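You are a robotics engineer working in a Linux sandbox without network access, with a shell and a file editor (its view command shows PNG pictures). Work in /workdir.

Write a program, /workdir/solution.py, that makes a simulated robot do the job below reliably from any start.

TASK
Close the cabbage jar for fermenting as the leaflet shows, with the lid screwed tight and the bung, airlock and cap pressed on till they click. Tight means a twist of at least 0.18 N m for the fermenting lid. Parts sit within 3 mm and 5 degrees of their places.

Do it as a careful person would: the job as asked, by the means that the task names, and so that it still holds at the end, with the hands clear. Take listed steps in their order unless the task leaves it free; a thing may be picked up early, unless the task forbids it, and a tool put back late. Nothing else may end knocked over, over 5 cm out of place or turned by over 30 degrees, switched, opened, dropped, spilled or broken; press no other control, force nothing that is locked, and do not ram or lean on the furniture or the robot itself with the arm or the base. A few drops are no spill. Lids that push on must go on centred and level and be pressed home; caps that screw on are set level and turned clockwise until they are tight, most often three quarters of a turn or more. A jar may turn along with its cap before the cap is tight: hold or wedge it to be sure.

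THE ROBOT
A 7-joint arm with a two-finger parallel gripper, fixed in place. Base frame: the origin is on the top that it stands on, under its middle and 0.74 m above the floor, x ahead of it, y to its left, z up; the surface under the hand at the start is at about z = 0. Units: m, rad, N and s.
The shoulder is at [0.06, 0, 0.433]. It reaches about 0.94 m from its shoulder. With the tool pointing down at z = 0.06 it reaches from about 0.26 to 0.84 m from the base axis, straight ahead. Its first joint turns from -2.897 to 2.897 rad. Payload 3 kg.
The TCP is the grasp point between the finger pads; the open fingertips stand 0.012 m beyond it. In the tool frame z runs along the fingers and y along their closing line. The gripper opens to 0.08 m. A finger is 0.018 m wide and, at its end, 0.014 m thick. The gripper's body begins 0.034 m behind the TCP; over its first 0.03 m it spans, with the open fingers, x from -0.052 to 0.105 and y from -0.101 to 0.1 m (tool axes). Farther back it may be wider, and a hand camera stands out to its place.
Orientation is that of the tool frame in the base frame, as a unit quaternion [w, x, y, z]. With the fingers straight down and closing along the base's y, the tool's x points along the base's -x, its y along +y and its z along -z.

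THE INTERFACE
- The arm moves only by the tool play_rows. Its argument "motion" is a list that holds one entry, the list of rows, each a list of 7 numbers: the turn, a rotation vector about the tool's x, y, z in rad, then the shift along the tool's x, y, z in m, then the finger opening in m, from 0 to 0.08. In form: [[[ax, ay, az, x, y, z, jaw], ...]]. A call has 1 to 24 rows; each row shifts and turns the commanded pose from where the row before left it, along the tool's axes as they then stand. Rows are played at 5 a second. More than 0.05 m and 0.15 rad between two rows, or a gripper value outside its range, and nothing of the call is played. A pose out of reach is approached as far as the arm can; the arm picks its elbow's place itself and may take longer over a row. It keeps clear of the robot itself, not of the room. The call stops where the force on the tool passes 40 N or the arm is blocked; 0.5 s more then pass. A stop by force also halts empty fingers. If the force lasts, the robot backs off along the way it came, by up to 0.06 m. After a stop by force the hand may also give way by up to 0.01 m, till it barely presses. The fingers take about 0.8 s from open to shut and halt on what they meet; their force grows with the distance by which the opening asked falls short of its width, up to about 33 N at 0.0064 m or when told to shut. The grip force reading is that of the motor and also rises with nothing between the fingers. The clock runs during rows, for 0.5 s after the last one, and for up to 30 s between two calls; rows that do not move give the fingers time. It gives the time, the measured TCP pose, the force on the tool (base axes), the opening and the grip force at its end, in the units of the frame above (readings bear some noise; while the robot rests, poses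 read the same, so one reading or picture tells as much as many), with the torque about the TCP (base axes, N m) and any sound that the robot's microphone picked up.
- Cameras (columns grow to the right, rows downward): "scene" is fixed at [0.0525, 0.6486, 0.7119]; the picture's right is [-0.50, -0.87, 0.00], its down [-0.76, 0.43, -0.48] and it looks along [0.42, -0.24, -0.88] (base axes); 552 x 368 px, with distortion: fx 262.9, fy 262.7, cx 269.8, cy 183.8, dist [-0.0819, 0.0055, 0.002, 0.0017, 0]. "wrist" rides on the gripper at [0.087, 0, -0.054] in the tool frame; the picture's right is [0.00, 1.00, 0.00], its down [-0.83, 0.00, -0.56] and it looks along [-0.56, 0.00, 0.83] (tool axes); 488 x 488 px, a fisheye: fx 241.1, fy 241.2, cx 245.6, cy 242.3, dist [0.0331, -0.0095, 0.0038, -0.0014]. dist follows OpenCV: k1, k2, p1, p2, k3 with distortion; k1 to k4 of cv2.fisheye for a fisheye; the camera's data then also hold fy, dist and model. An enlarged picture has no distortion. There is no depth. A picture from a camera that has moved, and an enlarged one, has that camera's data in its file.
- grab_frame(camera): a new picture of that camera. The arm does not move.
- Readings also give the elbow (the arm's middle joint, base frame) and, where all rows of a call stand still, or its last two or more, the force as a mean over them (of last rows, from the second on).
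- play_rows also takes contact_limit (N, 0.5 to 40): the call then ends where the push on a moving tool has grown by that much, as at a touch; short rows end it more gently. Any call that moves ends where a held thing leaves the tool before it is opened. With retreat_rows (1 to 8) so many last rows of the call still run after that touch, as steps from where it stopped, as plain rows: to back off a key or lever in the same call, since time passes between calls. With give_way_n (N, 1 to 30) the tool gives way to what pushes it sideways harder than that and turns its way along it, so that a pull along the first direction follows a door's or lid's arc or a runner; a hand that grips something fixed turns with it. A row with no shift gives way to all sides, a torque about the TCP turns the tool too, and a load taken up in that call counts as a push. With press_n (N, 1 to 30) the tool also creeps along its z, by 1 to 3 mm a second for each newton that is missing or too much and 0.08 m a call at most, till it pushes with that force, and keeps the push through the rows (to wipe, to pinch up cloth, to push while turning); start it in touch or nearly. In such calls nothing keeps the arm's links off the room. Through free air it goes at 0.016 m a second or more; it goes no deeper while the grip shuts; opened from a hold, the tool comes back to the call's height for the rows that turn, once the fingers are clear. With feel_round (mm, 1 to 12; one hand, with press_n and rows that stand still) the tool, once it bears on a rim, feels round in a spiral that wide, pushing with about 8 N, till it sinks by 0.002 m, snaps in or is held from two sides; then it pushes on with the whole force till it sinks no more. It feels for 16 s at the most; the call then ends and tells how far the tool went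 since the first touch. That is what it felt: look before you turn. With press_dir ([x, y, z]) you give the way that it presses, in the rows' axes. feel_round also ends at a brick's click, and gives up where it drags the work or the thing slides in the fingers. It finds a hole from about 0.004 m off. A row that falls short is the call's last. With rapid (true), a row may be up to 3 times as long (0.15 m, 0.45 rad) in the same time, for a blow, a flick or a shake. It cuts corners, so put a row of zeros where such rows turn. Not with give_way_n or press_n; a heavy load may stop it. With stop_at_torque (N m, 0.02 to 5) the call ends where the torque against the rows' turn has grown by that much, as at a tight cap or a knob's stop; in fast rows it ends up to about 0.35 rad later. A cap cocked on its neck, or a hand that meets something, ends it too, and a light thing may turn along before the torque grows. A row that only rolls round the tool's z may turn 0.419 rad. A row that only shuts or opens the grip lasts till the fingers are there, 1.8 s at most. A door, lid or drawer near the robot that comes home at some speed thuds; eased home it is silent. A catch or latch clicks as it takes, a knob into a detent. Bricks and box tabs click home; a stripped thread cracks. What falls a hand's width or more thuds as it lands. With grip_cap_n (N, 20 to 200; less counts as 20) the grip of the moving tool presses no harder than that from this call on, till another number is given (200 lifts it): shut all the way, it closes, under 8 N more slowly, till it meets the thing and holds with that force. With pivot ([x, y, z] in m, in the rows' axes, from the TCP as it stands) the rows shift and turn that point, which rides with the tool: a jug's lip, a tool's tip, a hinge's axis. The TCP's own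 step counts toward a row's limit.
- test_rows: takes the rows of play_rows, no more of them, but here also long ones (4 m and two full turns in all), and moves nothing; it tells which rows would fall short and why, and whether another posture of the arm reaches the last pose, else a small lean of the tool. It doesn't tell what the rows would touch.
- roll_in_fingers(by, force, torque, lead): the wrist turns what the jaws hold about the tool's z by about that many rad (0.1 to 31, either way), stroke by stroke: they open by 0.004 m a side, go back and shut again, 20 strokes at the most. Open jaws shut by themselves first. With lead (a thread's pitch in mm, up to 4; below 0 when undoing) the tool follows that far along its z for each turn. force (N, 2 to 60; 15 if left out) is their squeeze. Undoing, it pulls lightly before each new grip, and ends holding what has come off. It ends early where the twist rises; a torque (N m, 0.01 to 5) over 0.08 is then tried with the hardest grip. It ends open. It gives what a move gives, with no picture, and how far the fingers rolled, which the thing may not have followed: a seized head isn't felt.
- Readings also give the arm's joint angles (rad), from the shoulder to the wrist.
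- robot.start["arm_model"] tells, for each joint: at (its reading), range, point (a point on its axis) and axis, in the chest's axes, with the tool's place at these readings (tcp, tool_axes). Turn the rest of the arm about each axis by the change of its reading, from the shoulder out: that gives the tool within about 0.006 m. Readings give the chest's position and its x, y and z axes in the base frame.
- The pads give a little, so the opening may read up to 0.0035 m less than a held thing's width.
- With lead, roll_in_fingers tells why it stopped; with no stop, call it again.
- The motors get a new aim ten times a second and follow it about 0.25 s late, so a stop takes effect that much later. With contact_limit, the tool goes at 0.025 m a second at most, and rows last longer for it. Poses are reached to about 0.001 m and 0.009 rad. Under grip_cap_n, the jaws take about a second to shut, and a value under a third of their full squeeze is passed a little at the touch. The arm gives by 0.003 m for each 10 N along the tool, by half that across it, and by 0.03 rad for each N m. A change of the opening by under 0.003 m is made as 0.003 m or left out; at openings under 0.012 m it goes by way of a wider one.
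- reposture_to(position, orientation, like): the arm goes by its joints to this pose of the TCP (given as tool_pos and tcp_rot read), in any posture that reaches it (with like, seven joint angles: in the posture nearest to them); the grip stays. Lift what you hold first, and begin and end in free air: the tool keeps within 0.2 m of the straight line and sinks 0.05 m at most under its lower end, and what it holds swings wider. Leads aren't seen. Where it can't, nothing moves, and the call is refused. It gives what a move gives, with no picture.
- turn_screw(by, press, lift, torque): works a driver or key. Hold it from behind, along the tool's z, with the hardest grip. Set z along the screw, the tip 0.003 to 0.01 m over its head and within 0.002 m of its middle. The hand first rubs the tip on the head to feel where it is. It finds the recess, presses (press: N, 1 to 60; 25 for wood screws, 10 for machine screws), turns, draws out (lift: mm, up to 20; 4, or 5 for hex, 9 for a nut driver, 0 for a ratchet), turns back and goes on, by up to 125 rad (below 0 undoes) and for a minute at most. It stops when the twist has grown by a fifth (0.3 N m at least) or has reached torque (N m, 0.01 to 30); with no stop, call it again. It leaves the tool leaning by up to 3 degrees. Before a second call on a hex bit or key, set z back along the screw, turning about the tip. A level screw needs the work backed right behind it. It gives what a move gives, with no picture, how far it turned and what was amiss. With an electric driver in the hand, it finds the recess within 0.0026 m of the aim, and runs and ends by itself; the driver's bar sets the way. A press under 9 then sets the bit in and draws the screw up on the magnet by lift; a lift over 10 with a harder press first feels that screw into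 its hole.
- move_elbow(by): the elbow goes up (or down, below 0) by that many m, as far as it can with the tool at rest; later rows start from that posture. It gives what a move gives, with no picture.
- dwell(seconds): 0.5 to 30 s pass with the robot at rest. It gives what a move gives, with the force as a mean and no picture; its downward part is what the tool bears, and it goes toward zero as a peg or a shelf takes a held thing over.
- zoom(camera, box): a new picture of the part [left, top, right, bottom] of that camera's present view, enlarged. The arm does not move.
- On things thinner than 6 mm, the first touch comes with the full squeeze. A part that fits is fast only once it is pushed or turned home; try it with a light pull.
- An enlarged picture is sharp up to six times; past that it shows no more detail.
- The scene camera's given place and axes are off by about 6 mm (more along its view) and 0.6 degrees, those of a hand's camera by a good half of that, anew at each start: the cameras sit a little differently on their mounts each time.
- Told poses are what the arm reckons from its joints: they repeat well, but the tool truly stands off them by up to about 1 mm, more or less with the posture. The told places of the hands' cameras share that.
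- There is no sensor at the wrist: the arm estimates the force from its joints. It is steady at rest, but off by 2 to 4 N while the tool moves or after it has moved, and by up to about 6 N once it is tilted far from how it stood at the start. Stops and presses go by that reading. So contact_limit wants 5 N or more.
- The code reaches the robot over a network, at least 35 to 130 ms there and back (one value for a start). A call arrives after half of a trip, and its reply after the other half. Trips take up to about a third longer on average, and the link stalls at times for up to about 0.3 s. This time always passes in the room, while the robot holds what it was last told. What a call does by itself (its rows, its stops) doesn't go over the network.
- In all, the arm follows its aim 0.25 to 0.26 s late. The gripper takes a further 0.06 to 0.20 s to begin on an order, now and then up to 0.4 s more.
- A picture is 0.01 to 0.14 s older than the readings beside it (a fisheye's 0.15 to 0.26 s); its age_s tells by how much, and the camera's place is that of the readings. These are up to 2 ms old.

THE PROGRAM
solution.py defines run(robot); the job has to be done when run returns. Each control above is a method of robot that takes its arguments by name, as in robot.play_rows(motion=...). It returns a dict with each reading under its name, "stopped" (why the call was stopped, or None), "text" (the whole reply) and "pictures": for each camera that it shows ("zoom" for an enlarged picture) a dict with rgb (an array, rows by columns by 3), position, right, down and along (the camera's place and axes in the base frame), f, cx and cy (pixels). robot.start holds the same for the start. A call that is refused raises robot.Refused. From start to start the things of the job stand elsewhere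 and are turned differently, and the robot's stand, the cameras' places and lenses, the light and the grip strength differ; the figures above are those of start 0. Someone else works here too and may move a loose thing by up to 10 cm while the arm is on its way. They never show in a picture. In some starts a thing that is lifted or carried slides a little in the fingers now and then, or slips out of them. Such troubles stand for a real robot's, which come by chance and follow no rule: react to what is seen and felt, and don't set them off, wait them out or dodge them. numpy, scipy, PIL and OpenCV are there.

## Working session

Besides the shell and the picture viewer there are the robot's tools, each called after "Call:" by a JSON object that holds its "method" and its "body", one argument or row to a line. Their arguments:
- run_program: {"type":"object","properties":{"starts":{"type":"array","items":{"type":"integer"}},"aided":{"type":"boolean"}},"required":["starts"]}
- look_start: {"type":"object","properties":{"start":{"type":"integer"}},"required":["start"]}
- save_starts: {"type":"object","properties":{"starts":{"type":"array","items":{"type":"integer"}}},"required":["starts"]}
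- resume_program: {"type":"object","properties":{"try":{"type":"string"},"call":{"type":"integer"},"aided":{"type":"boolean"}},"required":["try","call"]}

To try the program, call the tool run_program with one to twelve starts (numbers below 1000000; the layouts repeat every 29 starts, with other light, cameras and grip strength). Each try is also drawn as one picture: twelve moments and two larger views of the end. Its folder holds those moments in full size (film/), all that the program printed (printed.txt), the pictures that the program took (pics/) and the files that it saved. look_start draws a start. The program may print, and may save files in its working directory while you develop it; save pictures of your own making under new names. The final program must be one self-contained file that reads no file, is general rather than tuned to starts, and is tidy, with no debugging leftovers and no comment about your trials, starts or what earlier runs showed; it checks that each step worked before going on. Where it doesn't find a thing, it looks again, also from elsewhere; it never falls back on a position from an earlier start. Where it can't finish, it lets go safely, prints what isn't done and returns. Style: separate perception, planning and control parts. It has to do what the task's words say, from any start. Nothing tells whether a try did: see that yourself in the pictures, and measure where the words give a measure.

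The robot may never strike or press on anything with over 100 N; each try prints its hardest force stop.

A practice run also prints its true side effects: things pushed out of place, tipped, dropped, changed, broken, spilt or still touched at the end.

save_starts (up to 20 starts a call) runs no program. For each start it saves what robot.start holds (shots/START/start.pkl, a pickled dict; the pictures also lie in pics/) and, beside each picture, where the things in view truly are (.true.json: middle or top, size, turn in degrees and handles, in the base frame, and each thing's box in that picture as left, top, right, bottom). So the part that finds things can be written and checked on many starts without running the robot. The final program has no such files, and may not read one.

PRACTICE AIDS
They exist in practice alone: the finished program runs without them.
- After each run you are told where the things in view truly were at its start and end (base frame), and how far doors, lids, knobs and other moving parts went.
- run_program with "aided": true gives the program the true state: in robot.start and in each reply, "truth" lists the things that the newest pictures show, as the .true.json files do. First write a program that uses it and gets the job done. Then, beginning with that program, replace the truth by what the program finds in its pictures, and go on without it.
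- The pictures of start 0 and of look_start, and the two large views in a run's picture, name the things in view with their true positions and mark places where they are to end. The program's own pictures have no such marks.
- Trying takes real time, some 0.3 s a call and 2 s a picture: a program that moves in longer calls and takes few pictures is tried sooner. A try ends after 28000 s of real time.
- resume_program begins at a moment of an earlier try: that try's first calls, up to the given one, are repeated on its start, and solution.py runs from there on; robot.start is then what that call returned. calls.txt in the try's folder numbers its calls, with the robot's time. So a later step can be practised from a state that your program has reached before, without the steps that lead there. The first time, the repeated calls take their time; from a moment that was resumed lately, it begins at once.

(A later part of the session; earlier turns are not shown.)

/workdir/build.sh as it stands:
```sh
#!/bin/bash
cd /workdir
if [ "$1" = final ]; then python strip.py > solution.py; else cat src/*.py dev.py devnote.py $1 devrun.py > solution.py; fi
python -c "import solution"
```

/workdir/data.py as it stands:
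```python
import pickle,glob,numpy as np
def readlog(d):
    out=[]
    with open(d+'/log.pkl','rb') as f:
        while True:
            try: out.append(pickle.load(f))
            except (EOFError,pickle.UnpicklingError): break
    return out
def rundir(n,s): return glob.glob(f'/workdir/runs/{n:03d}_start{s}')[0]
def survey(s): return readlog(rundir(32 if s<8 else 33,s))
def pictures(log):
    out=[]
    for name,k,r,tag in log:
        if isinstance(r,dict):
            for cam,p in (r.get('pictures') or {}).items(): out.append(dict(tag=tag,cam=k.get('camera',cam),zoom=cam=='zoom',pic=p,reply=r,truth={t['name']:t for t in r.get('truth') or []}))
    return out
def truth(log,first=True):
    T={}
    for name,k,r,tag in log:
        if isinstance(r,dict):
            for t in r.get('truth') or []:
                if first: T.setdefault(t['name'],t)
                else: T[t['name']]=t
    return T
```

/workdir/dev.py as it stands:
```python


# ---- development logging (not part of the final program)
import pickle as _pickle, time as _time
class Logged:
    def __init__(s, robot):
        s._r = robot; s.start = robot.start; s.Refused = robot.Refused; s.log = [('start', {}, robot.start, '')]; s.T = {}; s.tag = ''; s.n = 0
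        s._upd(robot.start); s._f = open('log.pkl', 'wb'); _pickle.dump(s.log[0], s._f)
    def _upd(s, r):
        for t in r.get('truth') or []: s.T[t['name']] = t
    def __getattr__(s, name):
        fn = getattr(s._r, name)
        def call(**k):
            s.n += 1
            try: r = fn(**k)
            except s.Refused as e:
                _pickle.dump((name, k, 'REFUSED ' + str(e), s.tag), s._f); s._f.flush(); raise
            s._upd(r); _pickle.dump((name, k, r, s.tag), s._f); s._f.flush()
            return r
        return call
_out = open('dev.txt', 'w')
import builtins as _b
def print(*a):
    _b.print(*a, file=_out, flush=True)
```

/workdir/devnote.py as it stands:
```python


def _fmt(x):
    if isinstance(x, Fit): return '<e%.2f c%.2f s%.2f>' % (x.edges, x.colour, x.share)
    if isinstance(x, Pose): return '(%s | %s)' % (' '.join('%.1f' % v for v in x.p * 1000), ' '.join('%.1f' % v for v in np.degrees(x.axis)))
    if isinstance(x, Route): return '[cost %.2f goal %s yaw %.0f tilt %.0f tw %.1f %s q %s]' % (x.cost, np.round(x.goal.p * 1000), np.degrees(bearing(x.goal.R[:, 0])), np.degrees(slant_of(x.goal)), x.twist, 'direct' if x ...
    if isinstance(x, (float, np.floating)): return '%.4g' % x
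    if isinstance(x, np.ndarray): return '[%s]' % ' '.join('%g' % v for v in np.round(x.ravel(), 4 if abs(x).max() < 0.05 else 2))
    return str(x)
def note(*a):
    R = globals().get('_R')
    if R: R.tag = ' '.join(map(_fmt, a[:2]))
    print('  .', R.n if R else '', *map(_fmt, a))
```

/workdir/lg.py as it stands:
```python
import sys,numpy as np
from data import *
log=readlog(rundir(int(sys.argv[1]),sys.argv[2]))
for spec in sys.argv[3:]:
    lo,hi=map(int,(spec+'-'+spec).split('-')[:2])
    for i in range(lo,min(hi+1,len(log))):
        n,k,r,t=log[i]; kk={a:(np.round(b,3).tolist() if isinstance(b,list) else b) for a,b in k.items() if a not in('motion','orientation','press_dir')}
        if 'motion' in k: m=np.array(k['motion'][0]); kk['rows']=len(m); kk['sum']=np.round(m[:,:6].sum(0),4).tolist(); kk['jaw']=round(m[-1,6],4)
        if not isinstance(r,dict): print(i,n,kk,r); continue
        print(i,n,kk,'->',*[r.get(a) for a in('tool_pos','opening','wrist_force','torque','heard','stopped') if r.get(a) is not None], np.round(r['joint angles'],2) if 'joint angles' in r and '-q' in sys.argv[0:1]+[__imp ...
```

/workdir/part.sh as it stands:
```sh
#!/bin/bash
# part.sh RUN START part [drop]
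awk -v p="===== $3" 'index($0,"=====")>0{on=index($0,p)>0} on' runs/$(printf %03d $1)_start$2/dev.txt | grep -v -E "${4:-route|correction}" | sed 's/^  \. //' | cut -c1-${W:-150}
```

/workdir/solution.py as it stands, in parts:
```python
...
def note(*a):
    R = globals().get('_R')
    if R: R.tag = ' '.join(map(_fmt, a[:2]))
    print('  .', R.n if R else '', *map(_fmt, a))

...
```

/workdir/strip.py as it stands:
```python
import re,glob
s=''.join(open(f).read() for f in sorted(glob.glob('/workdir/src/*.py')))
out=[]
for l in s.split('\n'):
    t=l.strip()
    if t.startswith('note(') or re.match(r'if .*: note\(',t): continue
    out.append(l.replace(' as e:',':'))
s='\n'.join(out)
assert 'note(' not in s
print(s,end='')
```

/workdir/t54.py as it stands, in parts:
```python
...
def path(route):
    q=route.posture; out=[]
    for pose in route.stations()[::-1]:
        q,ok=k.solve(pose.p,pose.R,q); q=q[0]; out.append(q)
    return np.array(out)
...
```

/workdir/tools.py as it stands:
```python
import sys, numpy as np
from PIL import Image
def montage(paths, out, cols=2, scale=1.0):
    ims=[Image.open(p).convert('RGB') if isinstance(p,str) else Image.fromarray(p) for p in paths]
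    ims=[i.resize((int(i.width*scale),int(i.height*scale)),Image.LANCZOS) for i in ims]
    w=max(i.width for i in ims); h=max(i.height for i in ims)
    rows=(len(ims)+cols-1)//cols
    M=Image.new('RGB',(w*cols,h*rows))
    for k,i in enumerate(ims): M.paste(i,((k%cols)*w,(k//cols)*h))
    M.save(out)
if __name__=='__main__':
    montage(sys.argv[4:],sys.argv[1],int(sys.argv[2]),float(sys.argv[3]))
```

View /workdir/runs/085_start23/film.png

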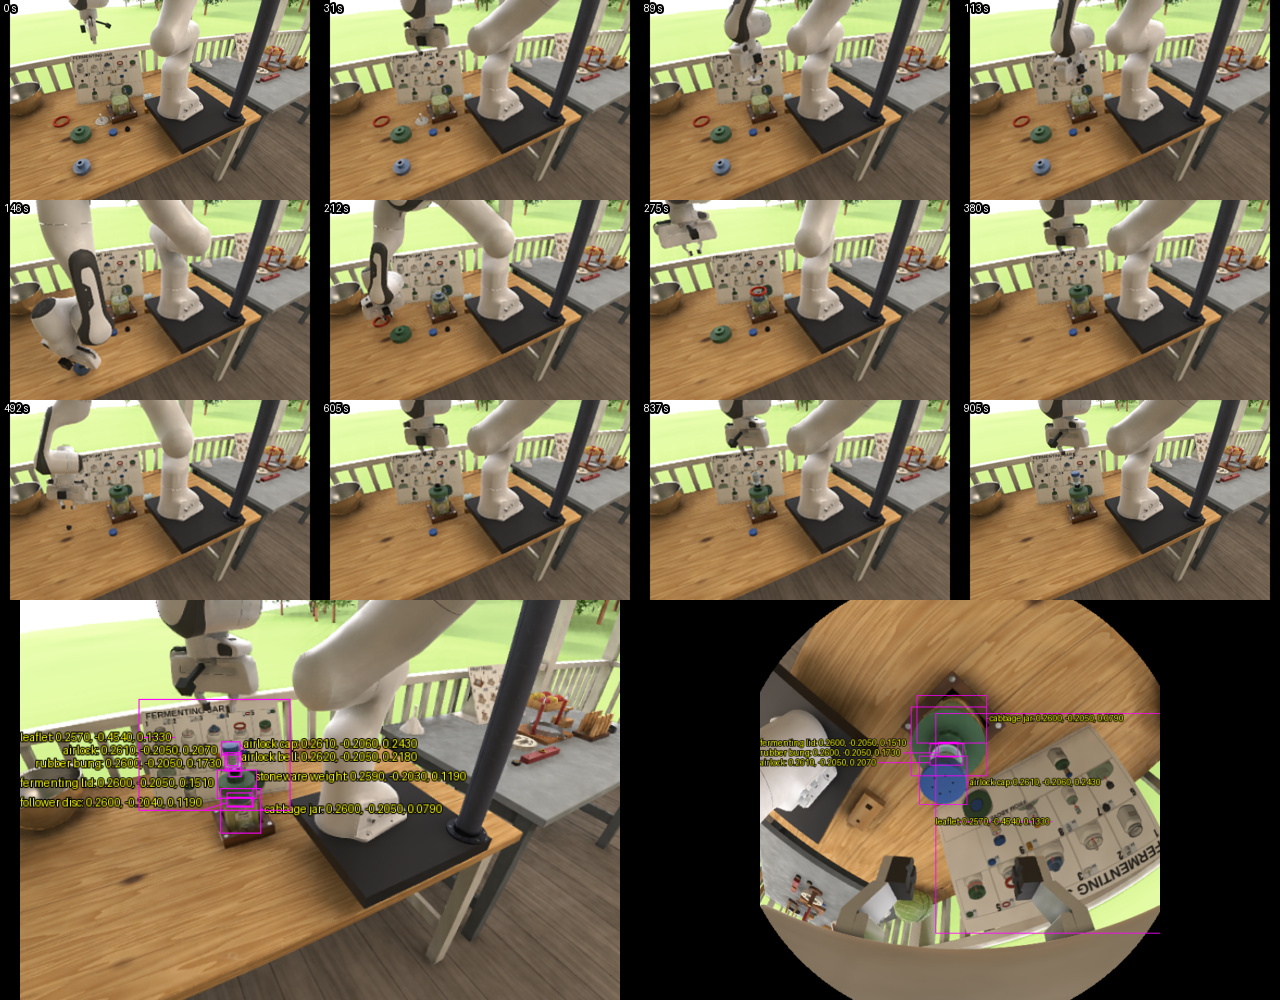

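```bash
cd /workdir && W=200 ./part.sh 85 23 lid | head -40; for s in 22 23; do tail -n1 runs/085_start$s/dev.txt; done; python lg.py 85 23 172-182
```

```text
148 ===== lid
157 close look lid <e0.95 c0.86 s1.00> 0.0<e0.95 c0.86 s1.00>
161 gripped lid 0.0441 38.2 [-0.0006 -0.0002 -0.0004]
169 in hand lid <e0.86 c0.85 s0.90> shift [0.03 0.27 -0.97] turn [-0.02 0.34 -0]
173 at mouth [0.09 -0.22 23.75] 0.003851
174 lowered [-1.91 2.28 7.05] [1.2, 5.2, -4.8] False
175 twist 2.343  4.645 [-0.3, -0.11, 0.3] [1.3, -0.1, -22.4] 0.0433
176 twist 0.2291 stopped in row 3: the force on the tool  4.253 [0.07, 0.18, 0.26] [14.1, -2.9, -36.4] 0.0433
181 in hand lid <e0.91 c0.81 s0.89> shift [-0.67 -1.12 -0.6] turn [0.2 0.16 0.04]
185 settled [0.38 0.01 -0.05]
186 gripped again [0.39 -0.21 -0.04] 0.0433 37.3 [2.0, 1.2, -1.5]
187 twist 2.353  4.362 [0.2, 0.18, 0.21] [-2.2, -3.7, 1.4] 0.0429
188 twist 0.255  4.062 [-0.15, 0.31, 0.25] [4.0, -4.8, 0.0] 0.0429
192 in hand lid <e0.96 c0.88 s0.90> shift [-0.68 -1.2 2.4] turn [0.51 -0.06 0.1]
193 settled [-0.39 -0.02 -0.17]
194 gripped again [-0.28 -0.19 -0.25] 0.0429 37.1 [3.6, -0.8, -0.6]
195 twist 2.34  2.124 [0.02, 0.8, 0.34] [3.3, -2.1, 0.8] 0.0429
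196 twist 0.2775  1.128 [0.13, 0.71, 0.22] [8.7, -3.3, -6.0] 0.0433
200 in hand lid <e0.96 c0.88 s0.90> shift [-0.58 -0.57 1.94] turn [-0.03 0.17 -0.01]
202 settled [-0.24 -0.17 0.04]
203 gripped again [-0.21 -0.26 0.15] 0.0429 38 [0.9, 2.1, -0.5]
204 twist 1.846 stopped in row 20: the torque grew by th -0.151 [-0.17, -0.13, 0.08] [0.9, 0.3, 0.3] 0.0433
205 twist 0.08821 stopped in row 4: the torque grew by the -0.2499 [0.13, 0.0, -0.03] [3.2, 0.1, -0.5] 0.0429
215 on jar lid <e0.85 c0.87 s1.00> (-0.2 0.1 -0.2 | -0.1 -0.0 57.3)
  . 527 cpu 136.7 MB 534
  . 513 cpu 172 MB 551
172 play_rows {'rows': 1, 'sum': [0.0, 0.0, 0.0, -0.0006, 0.0, 0.003], 'jaw': np.float64(0.0)} -> [0.2609, -0.2054, 0.1965] 0.0441 [1.6, 1.3, 0.6] [-0.17, -0.02, 0.2]  
173 play_rows {'rows': 1, 'sum': [-0.0024, 0.0014, -0.0002, -0.0003, 0.0001, 0.0025], 'jaw': np.float64(0.0)} -> [0.2606, -0.2056, 0.1942] 0.0441 [0.7, -0.2, 1.3] [0.02, -0.07, 0.16]  
174 play_rows {'contact_limit': 6, 'rows': 24, 'sum': [-0.0005, 0.0019, -0.0001, -0.0047, 0.0002, 0.0232], 'jaw': np.float64(0.0)} -> [0.2586, -0.2031, 0.1775] 0.0433 [1.2, 5.2, -4.8] [0.0, 0.25, 0.15] stopped in row 16: the force on the tool changed by as much as was asked; the commanded pose now lies on the row's line, as far along as the tool got  
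175 play_rows {'stop_at_torque': 0.4, 'rows': 24, 'sum': [-0.4526, -0.0044, 2.3058, -0.0003, -0.002, 0.0027], 'jaw': np.float64(0.0)} -> [0.2598, -0.2063, 0.1751] 0.0433 [1.3, -0.1, -22.4] [-0.3, -0.11, 0.3]  
176 play_rows {'stop_at_torque': 0.4, 'rows': 3, 'sum': [-0.0565, -0.0019, 0.2708, 0.0018, -0.0008, 0.0016], 'jaw': np.float64(0.0)} -> [0.2596, -0.2062, 0.1747] 0.0433 [14.1, -2.9, -36.4] [0.07, 0.18, 0.26] stopped in row 3: the force on the tool passed its limit at 49 N (the readings are from after the stop); the commanded pose is now the measured one  
177 play_rows {'rows': 1, 'sum': [0.0, 0.0, 0.0, 0.0, 0.0, 0.0], 'jaw': np.float64(0.06)} -> [0.26, -0.2063, 0.1745] 0.0433 [-4.2, 6.2, 8.2] [-0.44, -0.4, 0.22] stopped in row 1: the force on the tool passed its limit at 50 N (the readings are from after the stop); the commanded pose is now the measured one  
178 play_rows {'rows': 1, 'sum': [0.0, 0.0, 0.0, 0.0, 0.0, 0.0], 'jaw': np.float64(0.06)} -> [0.2596, -0.2064, 0.1747] 0.0597 [2.3, -0.5, -0.9] [-0.04, 0.33, 0.21]  
179 play_rows {'rows': 19, 'sum': [0.4996, 0.0095, -2.5345, 0.0019, -0.0021, -0.0027], 'jaw': np.float64(0.06)} -> [0.2589, -0.2051, 0.177] 0.0597 [0.5, -0.1, -2.7] [-0.03, 0.09, 0.15]  
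180 dwell {'seconds': 0.5} -> [0.259, -0.2049, 0.1771] 0.0597 [1.0, -0.9, -2.1] [0.03, 0.11, 0.14]  
181 zoom {'camera': 'wrist', 'box': [138, 205, 359, 426]} ->  
182 play_rows {'rows': 1, 'sum': [0.0069, 0.0022, -0.0059, -0.001, -0.0006, -0.0016], 'jaw': np.float64(0.06)} -> [0.2601, -0.2046, 0.1788] 0.0597 [1.9, 0.3, -2.7] [-0.08, 0.16, 0.11]  
```

```bash
cd /workdir && awk 'length>120 && !/note\(/ {print FILENAME": "FNR}' src/*.py; ./build.sh final && grep -c "note(" solution.py; wc -l solution.py; python -m pyflakes solution.py 2>&1 | head; rm -rf tmp/src_086; cp -r src tmp/src_086; cp solution.py tmp/solution_086.py
```

```text
0
2241 solution.py
python3.13: No module named pyflakes
```

Call:
{"method": "run_program", "body": {
  "starts": [24,25,27,28]
}}

```text
start 24: the program ran to its end; ended at 628 s after 380 calls; force stops 0; side effects: none; picture: runs/086_start24/film.png
truly, at the start (base frame, m): follower disc middle [0.407, 0.272, 0.025], turned -162.0 degrees; stoneware weight middle [0.469, 0.353, 0.02], turned 56.0 degrees; rim seal middle [0.677, 0.405, 0.006], turned 173.0 degrees; airlock bell middle [0.312, -0.145, 0.016], turned -132.0 degrees; fermenting lid middle [0.57, 0.196, 0.021], turned -12.0 degrees; rubber bung middle [0.106, -0.226, 0.011], turned 146.0 degrees; airlock middle [0.288, -0.229, 0.017], turned -49.0 degrees; airlock cap middle [0.272, -0.057, 0.008], turned 171.0 degrees; cabbage jar middle [0.435, 0.074, 0.079], turned -135.0 degrees; leaflet middle [0.651, -0.085, 0.133], turned -128.0 degrees
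truly, at the end (base frame, m): follower disc middle [0.435, 0.075, 0.119], turned -152.0 degrees; stoneware weight middle [0.435, 0.074, 0.119], turned 95.0 degrees; airlock bell middle [0.435, 0.074, 0.217], turned -42.0 degrees; fermenting lid middle [0.435, 0.074, 0.151], turned 156.0 degrees; rubber bung middle [0.435, 0.074, 0.173], turned 158.0 degrees; airlock middle [0.435, 0.075, 0.206], turned 7.0 degrees; airlock cap middle [0.435, 0.075, 0.243], turned 156.0 degrees; cabbage jar middle [0.435, 0.074, 0.079], turned -140.0 degrees; leaflet middle [0.651, -0.085, 0.133], turned -128.0 degrees
The jar is closed.

start 25: the program ran to its end; ended at 629 s after 387 calls; force stops 0; side effects: none; picture: runs/086_start25/film.png
truly, at the start (base frame, m): follower disc middle [0.112, 0.573, 0.025], turned 70.0 degrees; stoneware weight middle [0.262, 0.657, 0.02], turned 9.0 degrees; rim seal middle [0.096, 0.741, 0.006], turned 166.0 degrees; airlock bell middle [0.092, 0.43, 0.016], turned 32.0 degrees; fermenting lid middle [0.365, 0.645, 0.021], turned 0.0 degrees; rubber bung middle [0.155, 0.382, 0.011], turned -116.0 degrees; airlock middle [0.36, 0.017, 0.017], turned 25.0 degrees; airlock cap middle [0.392, 0.323, 0.008], turned -85.0 degrees; cabbage jar middle [0.255, 0.46, 0.079], turned -90.0 degrees; leaflet middle [0.546, 0.47, 0.133], turned -88.0 degrees
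truly, at the end (base frame, m): airlock bell middle [0.255, 0.46, 0.217], turned 16.0 degrees; fermenting lid middle [0.255, 0.46, 0.151], turned 64.0 degrees; rubber bung middle [0.255, 0.46, 0.173], turned -23.0 degrees; airlock middle [0.255, 0.46, 0.206], turned 52.0 degrees; airlock cap middle [0.255, 0.46, 0.243], turned -101.0 degrees; cabbage jar middle [0.255, 0.46, 0.079], turned -95.0 degrees; leaflet middle [0.546, 0.47, 0.133], turned -88.0 degrees
The jar is closed.

start 27: the program ran to its end; ended at 595 s after 357 calls; force stops 0; side effects: none; picture: runs/086_start27/film.png
truly, at the start (base frame, m): follower disc middle [0.426, 0.306, 0.025], turned 30.0 degrees; stoneware weight middle [0.305, 0.25, 0.02], turned -153.0 degrees; rim seal middle [0.605, 0.475, 0.006], turned -135.0 degrees; airlock bell middle [0.259, -0.032, 0.016], turned -134.0 degrees; fermenting lid middle [0.558, 0.268, 0.021], turned 142.0 degrees; rubber bung middle [0.226, -0.204, 0.011], turned 72.0 degrees; airlock middle [0.317, -0.176, 0.017], turned -81.0 degrees; airlock cap middle [0.207, 0.152, 0.008], turned -87.0 degrees; cabbage jar middle [0.364, 0.074, 0.079], turned -135.0 degrees; leaflet middle [0.612, -0.08, 0.133], turned -131.0 degrees
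truly, at the end (base frame, m): follower disc middle [0.364, 0.075, 0.119], turned -110.0 degrees; stoneware weight middle [0.365, 0.075, 0.119], turned 80.0 degrees; airlock bell middle [0.366, 0.074, 0.218], turned -149.0 degrees; fermenting lid middle [0.364, 0.074, 0.151], turned -141.0 degrees; rubber bung middle [0.364, 0.074, 0.173], turned -148.0 degrees; airlock middle [0.365, 0.074, 0.207], turned 15.0 degrees; airlock cap middle [0.365, 0.075, 0.243], turned -87.0 degrees; cabbage jar middle [0.364, 0.074, 0.079], turned -140.0 degrees; leaflet middle [0.612, -0.08, 0.133], turned -131.0 degrees
bung: it slipped out of the fingers
The jar is closed.

start 28: the program ran to its end; ended at 1010 s after 642 calls; force stops 0; side effects: none; picture: runs/086_start28/film.png
truly, at the start (base frame, m): follower disc middle [0.551, 0.328, 0.025], turned -135.0 degrees; stoneware weight middle [0.439, 0.488, 0.02], turned -62.0 degrees; rim seal middle [0.589, 0.581, 0.006], turned 124.0 degrees; airlock bell middle [0.32, 0.083, 0.016], turned -43.0 degrees; fermenting lid middle [0.303, 0.342, 0.021], turned 14.0 degrees; rubber bung middle [0.361, 0.111, 0.011], turned -136.0 degrees; airlock middle [0.338, 0.18, 0.017], turned 120.0 degrees; airlock cap middle [0.325, -0.096, 0.008], turned -85.0 degrees; cabbage jar middle [0.435, 0.216, 0.079], turned -135.0 degrees; leaflet middle [0.667, 0.167, 0.133], turned -132.0 degrees
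truly, at the end (base frame, m): follower disc middle [0.436, 0.216, 0.119], turned 117.0 degrees; stoneware weight middle [0.436, 0.216, 0.119], turned 132.0 degrees; airlock bell middle [0.436, 0.215, 0.217], turned -86.0 degrees; fermenting lid middle [0.435, 0.216, 0.151], turned 65.0 degrees; rubber bung middle [0.435, 0.216, 0.173], turned -121.0 degrees; airlock middle [0.435, 0.216, 0.206], turned -43.0 degrees; airlock cap middle [0.435, 0.216, 0.243], turned 6.0 degrees; cabbage jar middle [0.435, 0.216, 0.079], turned -138.0 degrees; leaflet middle [0.667, 0.167, 0.133], turned -132.0 degrees
bung: it slipped out of the fingers
airlock: it slipped out of the fingers
airlock: it slipped out of the fingers
airlock: it slipped out of the fingers
airlock: it slipped out of the fingers
airlock: it slipped out of the fingers
The jar is closed.
```

```bash
cd /workdir; ls runs | tail -5; cmp solution.py tmp/solution_086.py && echo same; cat t63.py | head -30; ls runs/086_start25 runs/086_start25/film
```

```text
085_start23
086_start24
086_start25
086_start27
086_start28
same
import sys,glob,numpy as np
from data import *
for run in sys.argv[1:]:
  for d in sorted(glob.glob('runs/%03d_start*'%int(run))):
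    log=readlog(d); T={}
    for n,k,r,tag in log:
        if isinstance(r,dict):
            for t in r.get('truth') or []: T[t['name'].split()[-1]]=t
    if 'jar' not in T: continue
    j=np.array(T['jar']['centre'])
    print(d[5:], *['%s %s t%s'%(nm[:4],np.round((np.array(T[nm]['centre'])-j*(1,1,0))*1000).astype(int).tolist(),T[nm].get('tilt')) for nm in ('disc','weight','seal','lid','bung','airlock','bell','cap') if nm in T])
runs/086_start25:
calls.txt
film
film.png
pics
printed.txt
solution.py

runs/086_start25/film:
00_0s.png
01_27s.png
02_72s.png
03_101s.png
04_127s.png
05_162s.png
06_204s.png
07_253s.png
08_322s.png
09_421s.png
10_522s.png
11_629s.png
```

View /workdir/runs/086_start25/film.png

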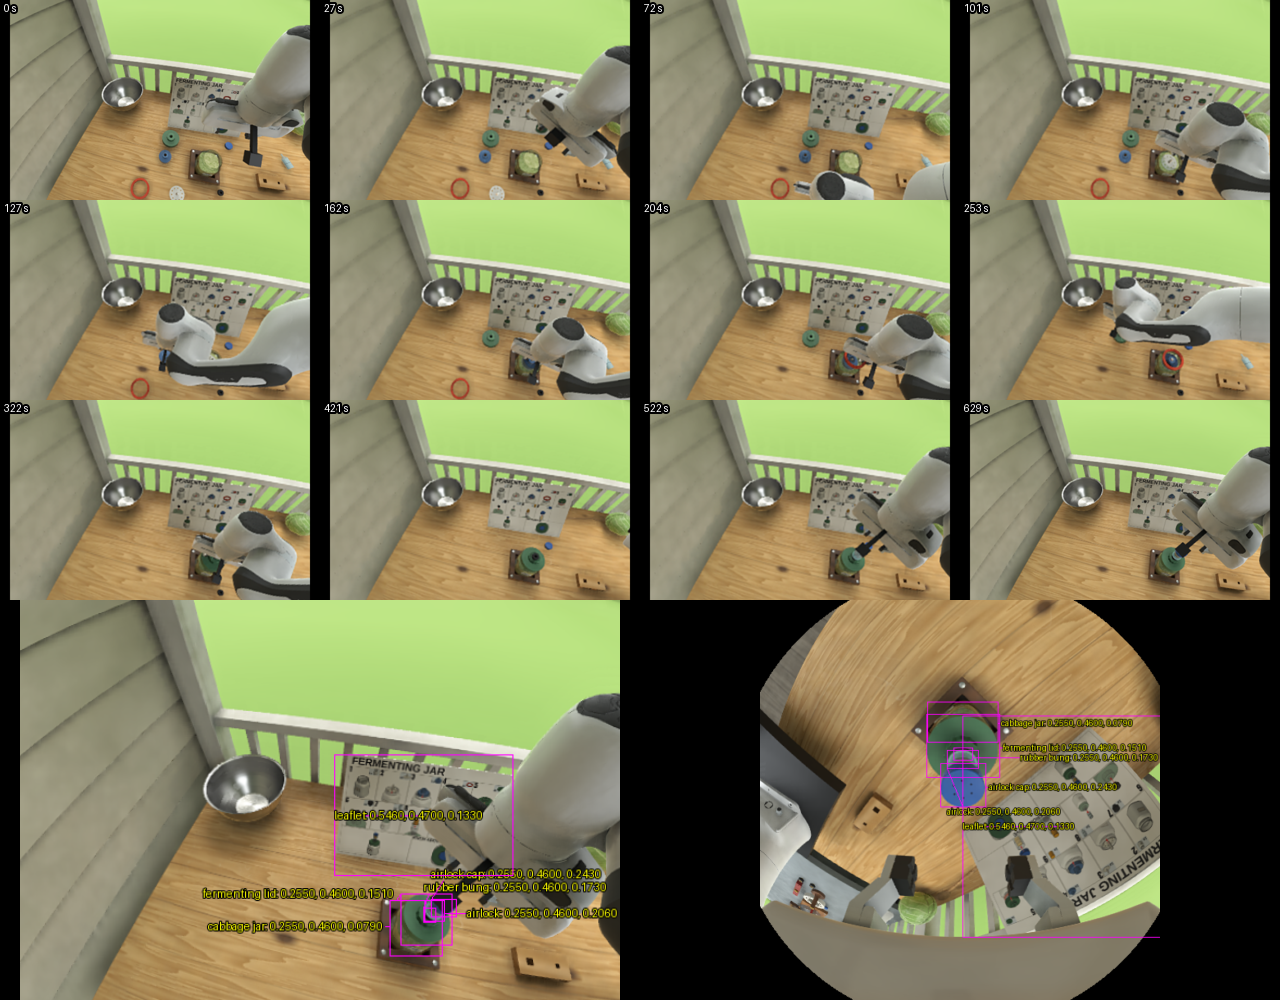

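View /workdir/runs/086_start28/film.png

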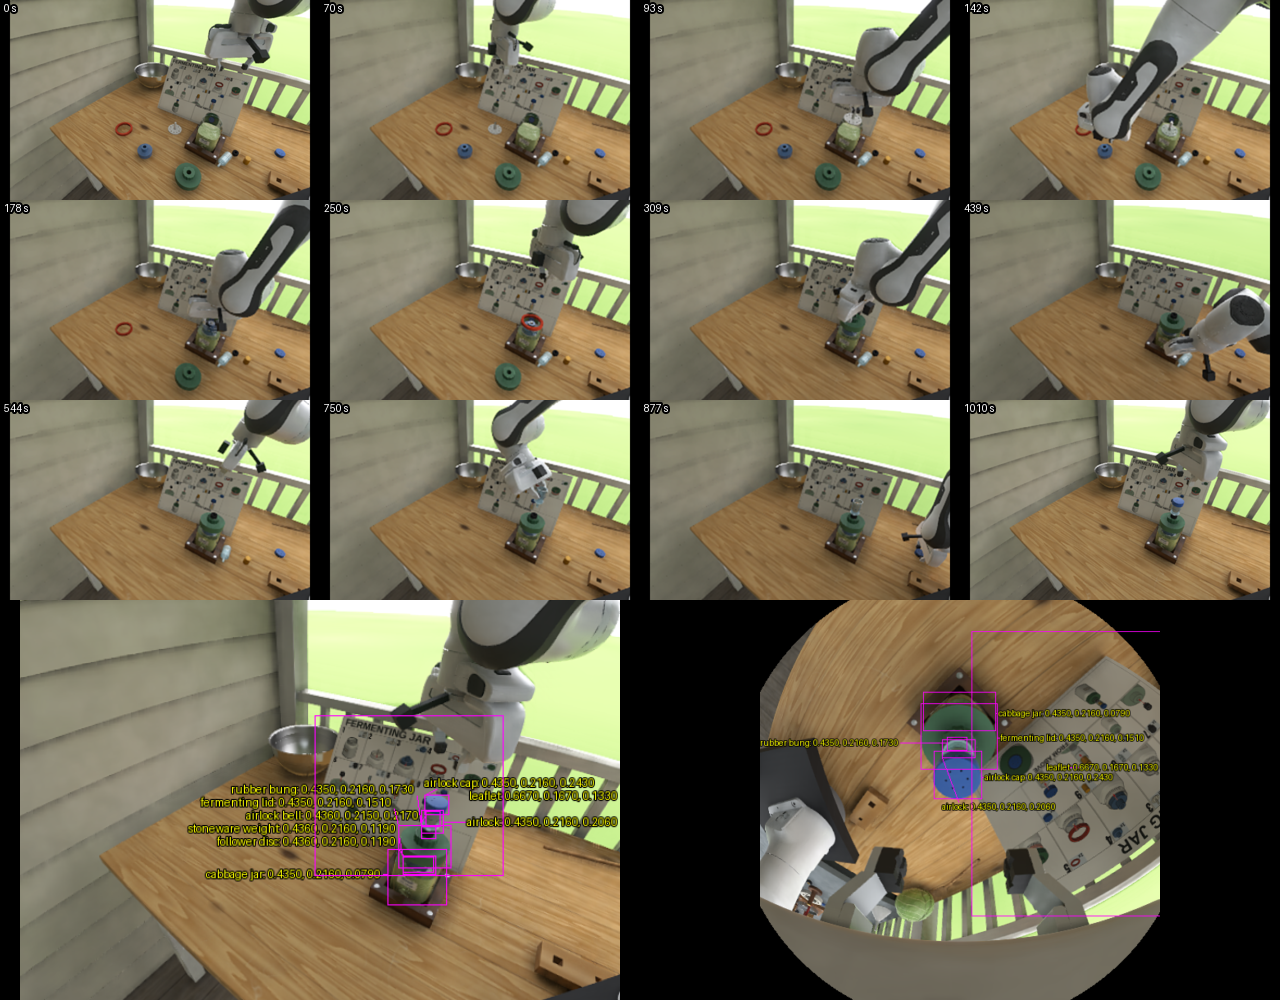

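```bash
cd /workdir && head -3 runs/086_start28/calls.txt | cut -c1-250; grep -n -i "left the tool\|thud\|slip" runs/086_start28/calls.txt | cut -c1-220; ls runs/086_start28/pics | wc -l
```

```text
1 3.9 s reposture_to
2 5.0 s dwell
3 5.1 s grab_frame
192
```

```bash
cd /workdir && ls runs/086_start28/pics | tr '\n' ' ' | cut -c1-3000; echo; awk '$2>500 && $2<850' runs/086_start28/calls.txt | awk '{printf "%s:%s:%s ", $1,$2,substr($4,1,4)}'; cat sh.py
```

```text
000_scene.json 000_scene.png 000_wrist.json 000_wrist.png 003_wrist.json 003_wrist.png 007_wrist.json 007_wrist.png 012_wrist.json 012_wrist.png 016_wrist.json 016_wrist.png 019_wrist.json 019_wrist.png 023_zoom.json 023_zoom.png 027_zoom.json 027_zoom.png 030_zoom.json 030_zoom.png 035_wrist.json 035_wrist.png 040_zoom.json 040_zoom.png 055_zoom.json 055_zoom.png 072_zoom.json 072_zoom.png 076_zoom.json 076_zoom.png 082_wrist.json 082_wrist.png 086_zoom.json 086_zoom.png 101_zoom.json 101_zoom.png 118_zoom.json 118_zoom.png 122_zoom.json 122_zoom.png 128_wrist.json 128_wrist.png 132_zoom.json 132_zoom.png 147_zoom.json 147_zoom.png 158_zoom.json 158_zoom.png 170_zoom.json 170_zoom.png 173_zoom.json 173_zoom.png 179_wrist.json 179_wrist.png 183_zoom.json 183_zoom.png 196_zoom.json 196_zoom.png 206_zoom.json 206_zoom.png 223_zoom.json 223_zoom.png 235_zoom.json 235_zoom.png 238_zoom.json 238_zoom.png 243_wrist.json 243_wrist.png 247_zoom.json 247_zoom.png 260_zoom.json 260_zoom.png 272_zoom.json 272_zoom.png 282_zoom.json 282_zoom.png 285_zoom.json 285_zoom.png 291_wrist.json 291_wrist.png 296_zoom.json 296_zoom.png 302_wrist.json 302_wrist.png 306_zoom.json 306_zoom.png 313_wrist.json 313_wrist.png 317_zoom.json 317_zoom.png 323_wrist.json 323_wrist.png 328_zoom.json 328_zoom.png 334_wrist.json 334_wrist.png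 338_zoom.json 338_zoom.png 351_wrist.json 351_wrist.png 355_wrist.json 355_wrist.png 359_zoom.json 359_zoom.png 365_wrist.json 365_wrist.png 369_zoom.json 369_zoom.png 381_wrist.json 381_wrist.png 385_wrist.json 385_wrist.png 389_zoom.json 389_zoom.png 394_wrist.json 394_wrist.png 398_zoom.json 398_zoom.png 410_zoom.json 410_zoom.png 413_zoom.json 413_zoom.png 416_wrist.json 416_wrist.png 420_wrist.json 420_wrist.png 425_zoom.json 425_zoom.png 430_wrist.json 430_wrist.png 434_zoom.json 434_zoom.png 446_wrist.json 446_wrist.png 450_wrist.json 450_wrist.png 454_zoom.json 454_zoom.png 465_zoom.json 465_zoom.png 469_zoom.json 469_zoom.png 472_wrist.json 472_wrist.png 476_wrist.json 476_wrist.png 480_zoom.json 480_zoom.png 493_zoom.json 493_zoom.png 523_zoom.json 523_zoom.png 526_zoom.json 526_zoom.png 530_wrist.json 530_wrist.png 534_zoom.json 534_zoom.png 547_zoom.json 547_zoom.png 558_zoom.json 558_zoom.png 561_zoom.json 561_zoom.png 565_wrist.json 565_wrist.png 569_zoom.json 569_zoom.png 582_zoom.json 582_zoom.png 592_zoom.json 592_zoom.png 602_zoom.json 602_zoom.png 612_zoom.json 612_zoom.png 623_zoom.json 623_zoom.png 633_zoom.json 633_zoom.png 643_zoom.json 643_zoom.png 653_zoom.json 653_zoom.png 663_zoom.json 663_zoom.png 674_zoom.json 674_zoom.png 690_zoom.json 690_zoom.png 693_zoom.json 693_zoom.png 

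292:500.1:repo 293:502.4:repo 294:502.5:test 295:503.6:dwel 296:503.7:grab 297:507.0:play 298:508.5:play 299:509.6:dwel 300:509.6:zoom 301:512.5:play 302:514.0:play 303:515.0:play 304:516.2:play 305:517.4:play 306:518.6:play 307:519.4:play 308:522.2:play 309:524.4:repo 310:526.6:repo 311:527.7:dwel 312:527.8:grab 313:532.2:repo 314:532.3:test 315:533.4:dwel 316:533.5:grab 317:536.6:play 318:538.0:play 319:539.1:dwel 320:539.3:zoom 321:544.2:play 322:546.1:repo 323:546.2:test 324:547.3:dwel 325:547.4:grab 326:551.0:play 327:552.4:play 328:553.5:dwel 329:553.6:zoom 330:556.7:play 331:558.3:play 332:559.2:play 333:564.8:play 334:565.7:play 335:566.9:play 336:568.1:play 337:570.9:play 338:573.4:repo 339:574.5:dwel 340:574.6:grab 341:579.3:repo 342:579.4:test 343:580.5:dwel 344:580.6:grab 345:583.7:play 346:585.3:play 347:586.4:dwel 348:586.5:zoom 349:591.5:play 350:592.8:repo 351:592.9:test 352:594.0:dwel 353:594.1:grab 354:597.6:play 355:599.2:play 356:600.3:dwel 357:600.4:zoom 358:603.1:play 359:604.6:play 360:605.6:play 361:607.1:play 362:608.0:play 363:609.4:play 364:610.6:play 365:613.4:play 366:614.7:repo 367:615.8:dwel 368:615.9:zoom 369:620.9:repo 370:622.0:dwel 371:622.2:zoom 372:628.2:repo 373:629.4:dwel 374:629.5:grab 375:633.9:repo 376:634.0:test 377:635.0:dwel 378:635.1:grab 379:638.0:play 380:639.4:play 381:640.5:dwel 382:640.7:zoom 383:645.8:play 384:646.6:repo 385:646.7:test 386:648.0:dwel 387:648.1:grab 388:651.0:play 389:652.5:play 390:653.5:dwel 391:653.6:zoom 392:656.4:play 393:658.0:play 394:658.9:play 395:664.5:play 396:665.4:play 397:666.8:play 398:668.0:play 399:670.6:play 400:672.7:repo 401:673.8:dwel 402:673.9:grab 403:678.2:repo 404:678.4:test 405:679.5:dwel 406:679.5:grab 407:683.1:play 408:684.5:play 409:685.6:dwel 410:685.7:zoom 411:688.4:play 412:690.0:play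 413:690.9:play 414:692.3:play 415:694.3:play 416:700.9:play 417:702.1:play 418:703.3:play 419:706.1:repo 420:707.2:dwel 421:707.3:zoom 422:712.2:repo 423:713.3:dwel 424:713.4:zoom 425:719.4:repo 426:720.5:dwel 427:720.6:grab 428:726.5:repo 429:726.6:test 430:727.7:dwel 431:727.9:grab 432:731.2:play 433:732.6:play 434:733.7:dwel 435:733.8:zoom 436:736.5:play 437:738.1:play 438:739.0:play 439:740.5:play 440:741.9:play 441:744.4:play 442:749.2:repo 443:749.3:test 444:750.1:play 445:751.1:play 446:752.2:dwel 447:752.3:zoom 448:753.2:play 449:754.0:play 450:754.8:play 451:755.6:play 452:760.2:play 453:761.2:play 454:763.2:play 455:764.8:play 456:768.7:repo 457:772.3:repo 458:772.4:test 459:773.3:play 460:774.1:play 461:775.1:play 462:776.5:play 463:777.4:play 464:778.6:play 465:780.8:play 466:782.9:play 467:785.1:play 468:787.3:play 469:789.5:play 470:791.0:play 471:792.8:play 472:794.2:play 473:795.4:play 474:799.1:repo 475:800.2:dwel 476:800.3:zoom 477:805.3:repo 478:806.4:dwel 479:806.5:zoom 480:813.4:repo 481:813.5:test 482:814.6:dwel 483:814.7:grab 484:817.4:play 485:818.8:play 486:819.9:dwel 487:820.0:zoom 488:821.6:play 489:823.2:play 490:824.1:play 491:825.8:play 492:827.2:play 493:829.6:play 494:831.9:repo 495:832.0:test 496:833.0:play 497:833.7:play 498:834.8:dwel 499:834.9:zoom 500:835.8:play 501:836.6:play 502:837.4:play 503:838.2:play 504:843.4:play 505:844.6:play 506:845.9:play 507:847.0:play # usage: sh.py RUN START call[,call..] [scale] : montage of the pictures taken at these calls (or 'z' for all zooms, 'w' all wide)
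import sys,cv2,numpy as np
from data import *
from tools import montage
log=readlog(rundir(int(sys.argv[1]),sys.argv[2])); ims=[]; sel=sys.argv[3]
lo,hi=(map(int,sel[1:].split('-')) if sel[0] in 'zwa' and len(sel)>1 else (0,9999))
for i,(n,k,r,tag) in enumerate(log):
    if isinstance(r,dict) and r.get('pictures') and ((sel[0] in 'za' and n=='zoom' or sel[0] in 'wa' and n=='grab_frame') and lo<=i<=hi or str(i) in sel.split(',')):
        im=list(r['pictures'].values())[0]['rgb'].copy(); cv2.putText(im,str(i),(5,25),0,0.9,(255,255,255),4); cv2.putText(im,str(i),(5,25),0,0.9,(0,0,0),2); ims.append(im)
sc=float(sys.argv[4]) if len(sys.argv)>4 else 0.7
montage(ims,'tmp/m1.png',min(len(ims),int(1900/(ims[0].shape[1]*sc))),sc)
```

```bash
cd /workdir && python - <<'E'
import cv2,glob,os
from tools import montage
ims=[]
for p in sorted(glob.glob('runs/086_start28/pics/*.png')):
    n=int(os.path.basename(p)[:3])
    if 291<=n<=493:
        im=cv2.resize(cv2.imread(p)[:,:,::-1].copy(),(488,488)); cv2.putText(im,str(n),(5,35),0,1.3,(255,255,255),6); cv2.putText(im,str(n),(5,35),0,1.3,(0,0,0),2); ims.append(im)
print(len(ims)); montage(ims,'tmp/m1.png',7,0.55)
E
```

```text
36
```

View /workdir/tmp/m1.png

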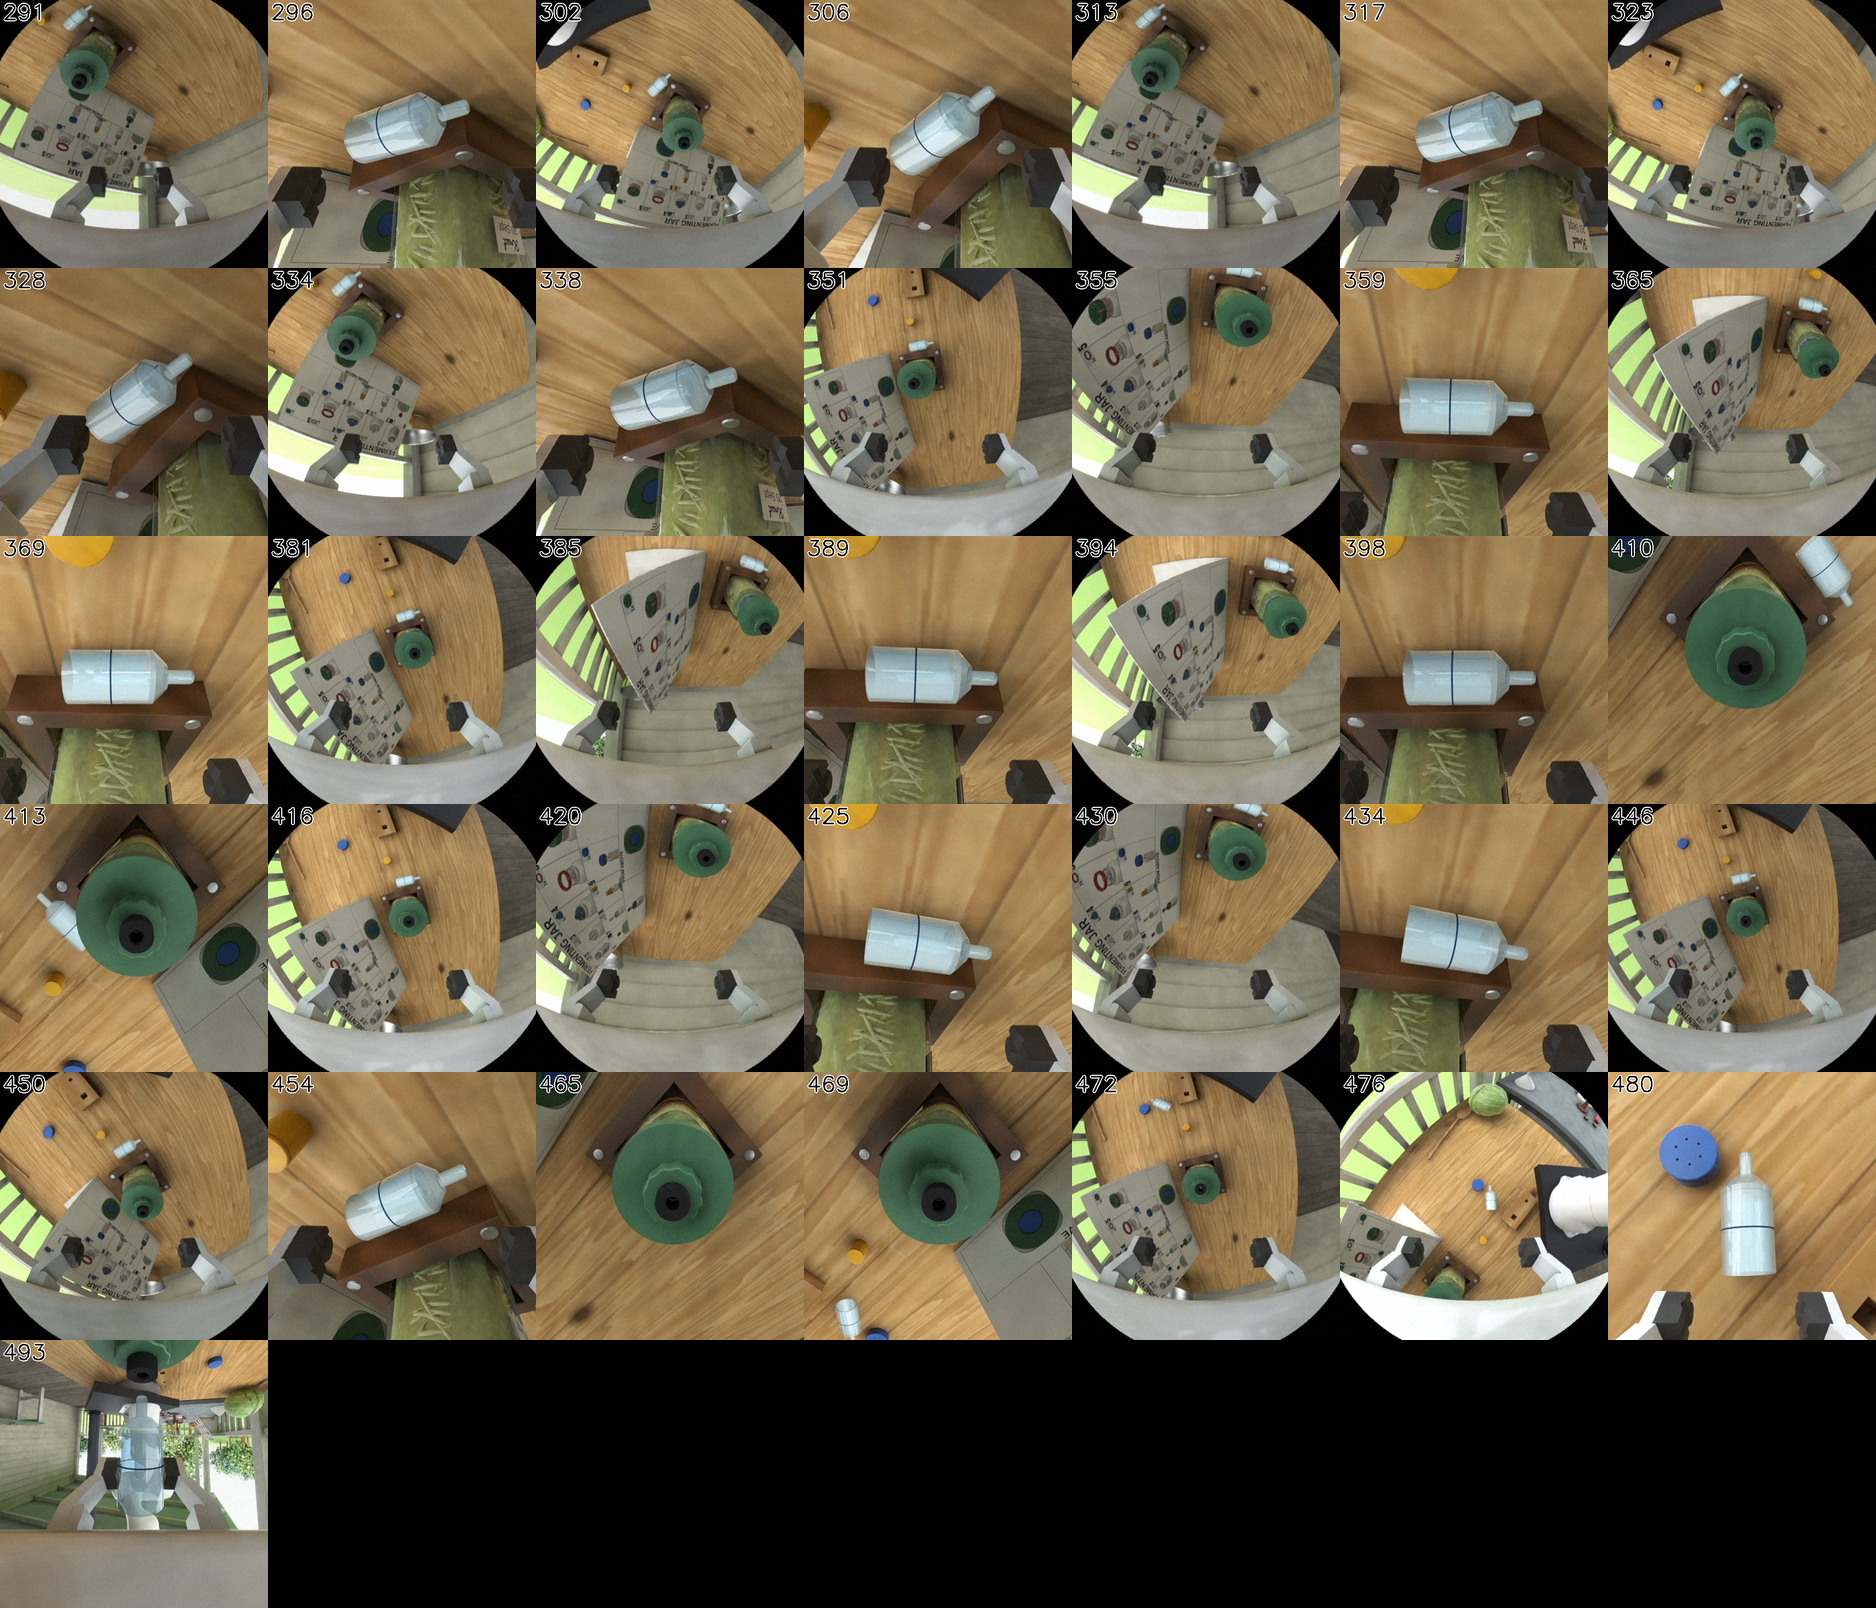

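```bash
cd /workdir && ./build.sh
```

```text
(no output)
```

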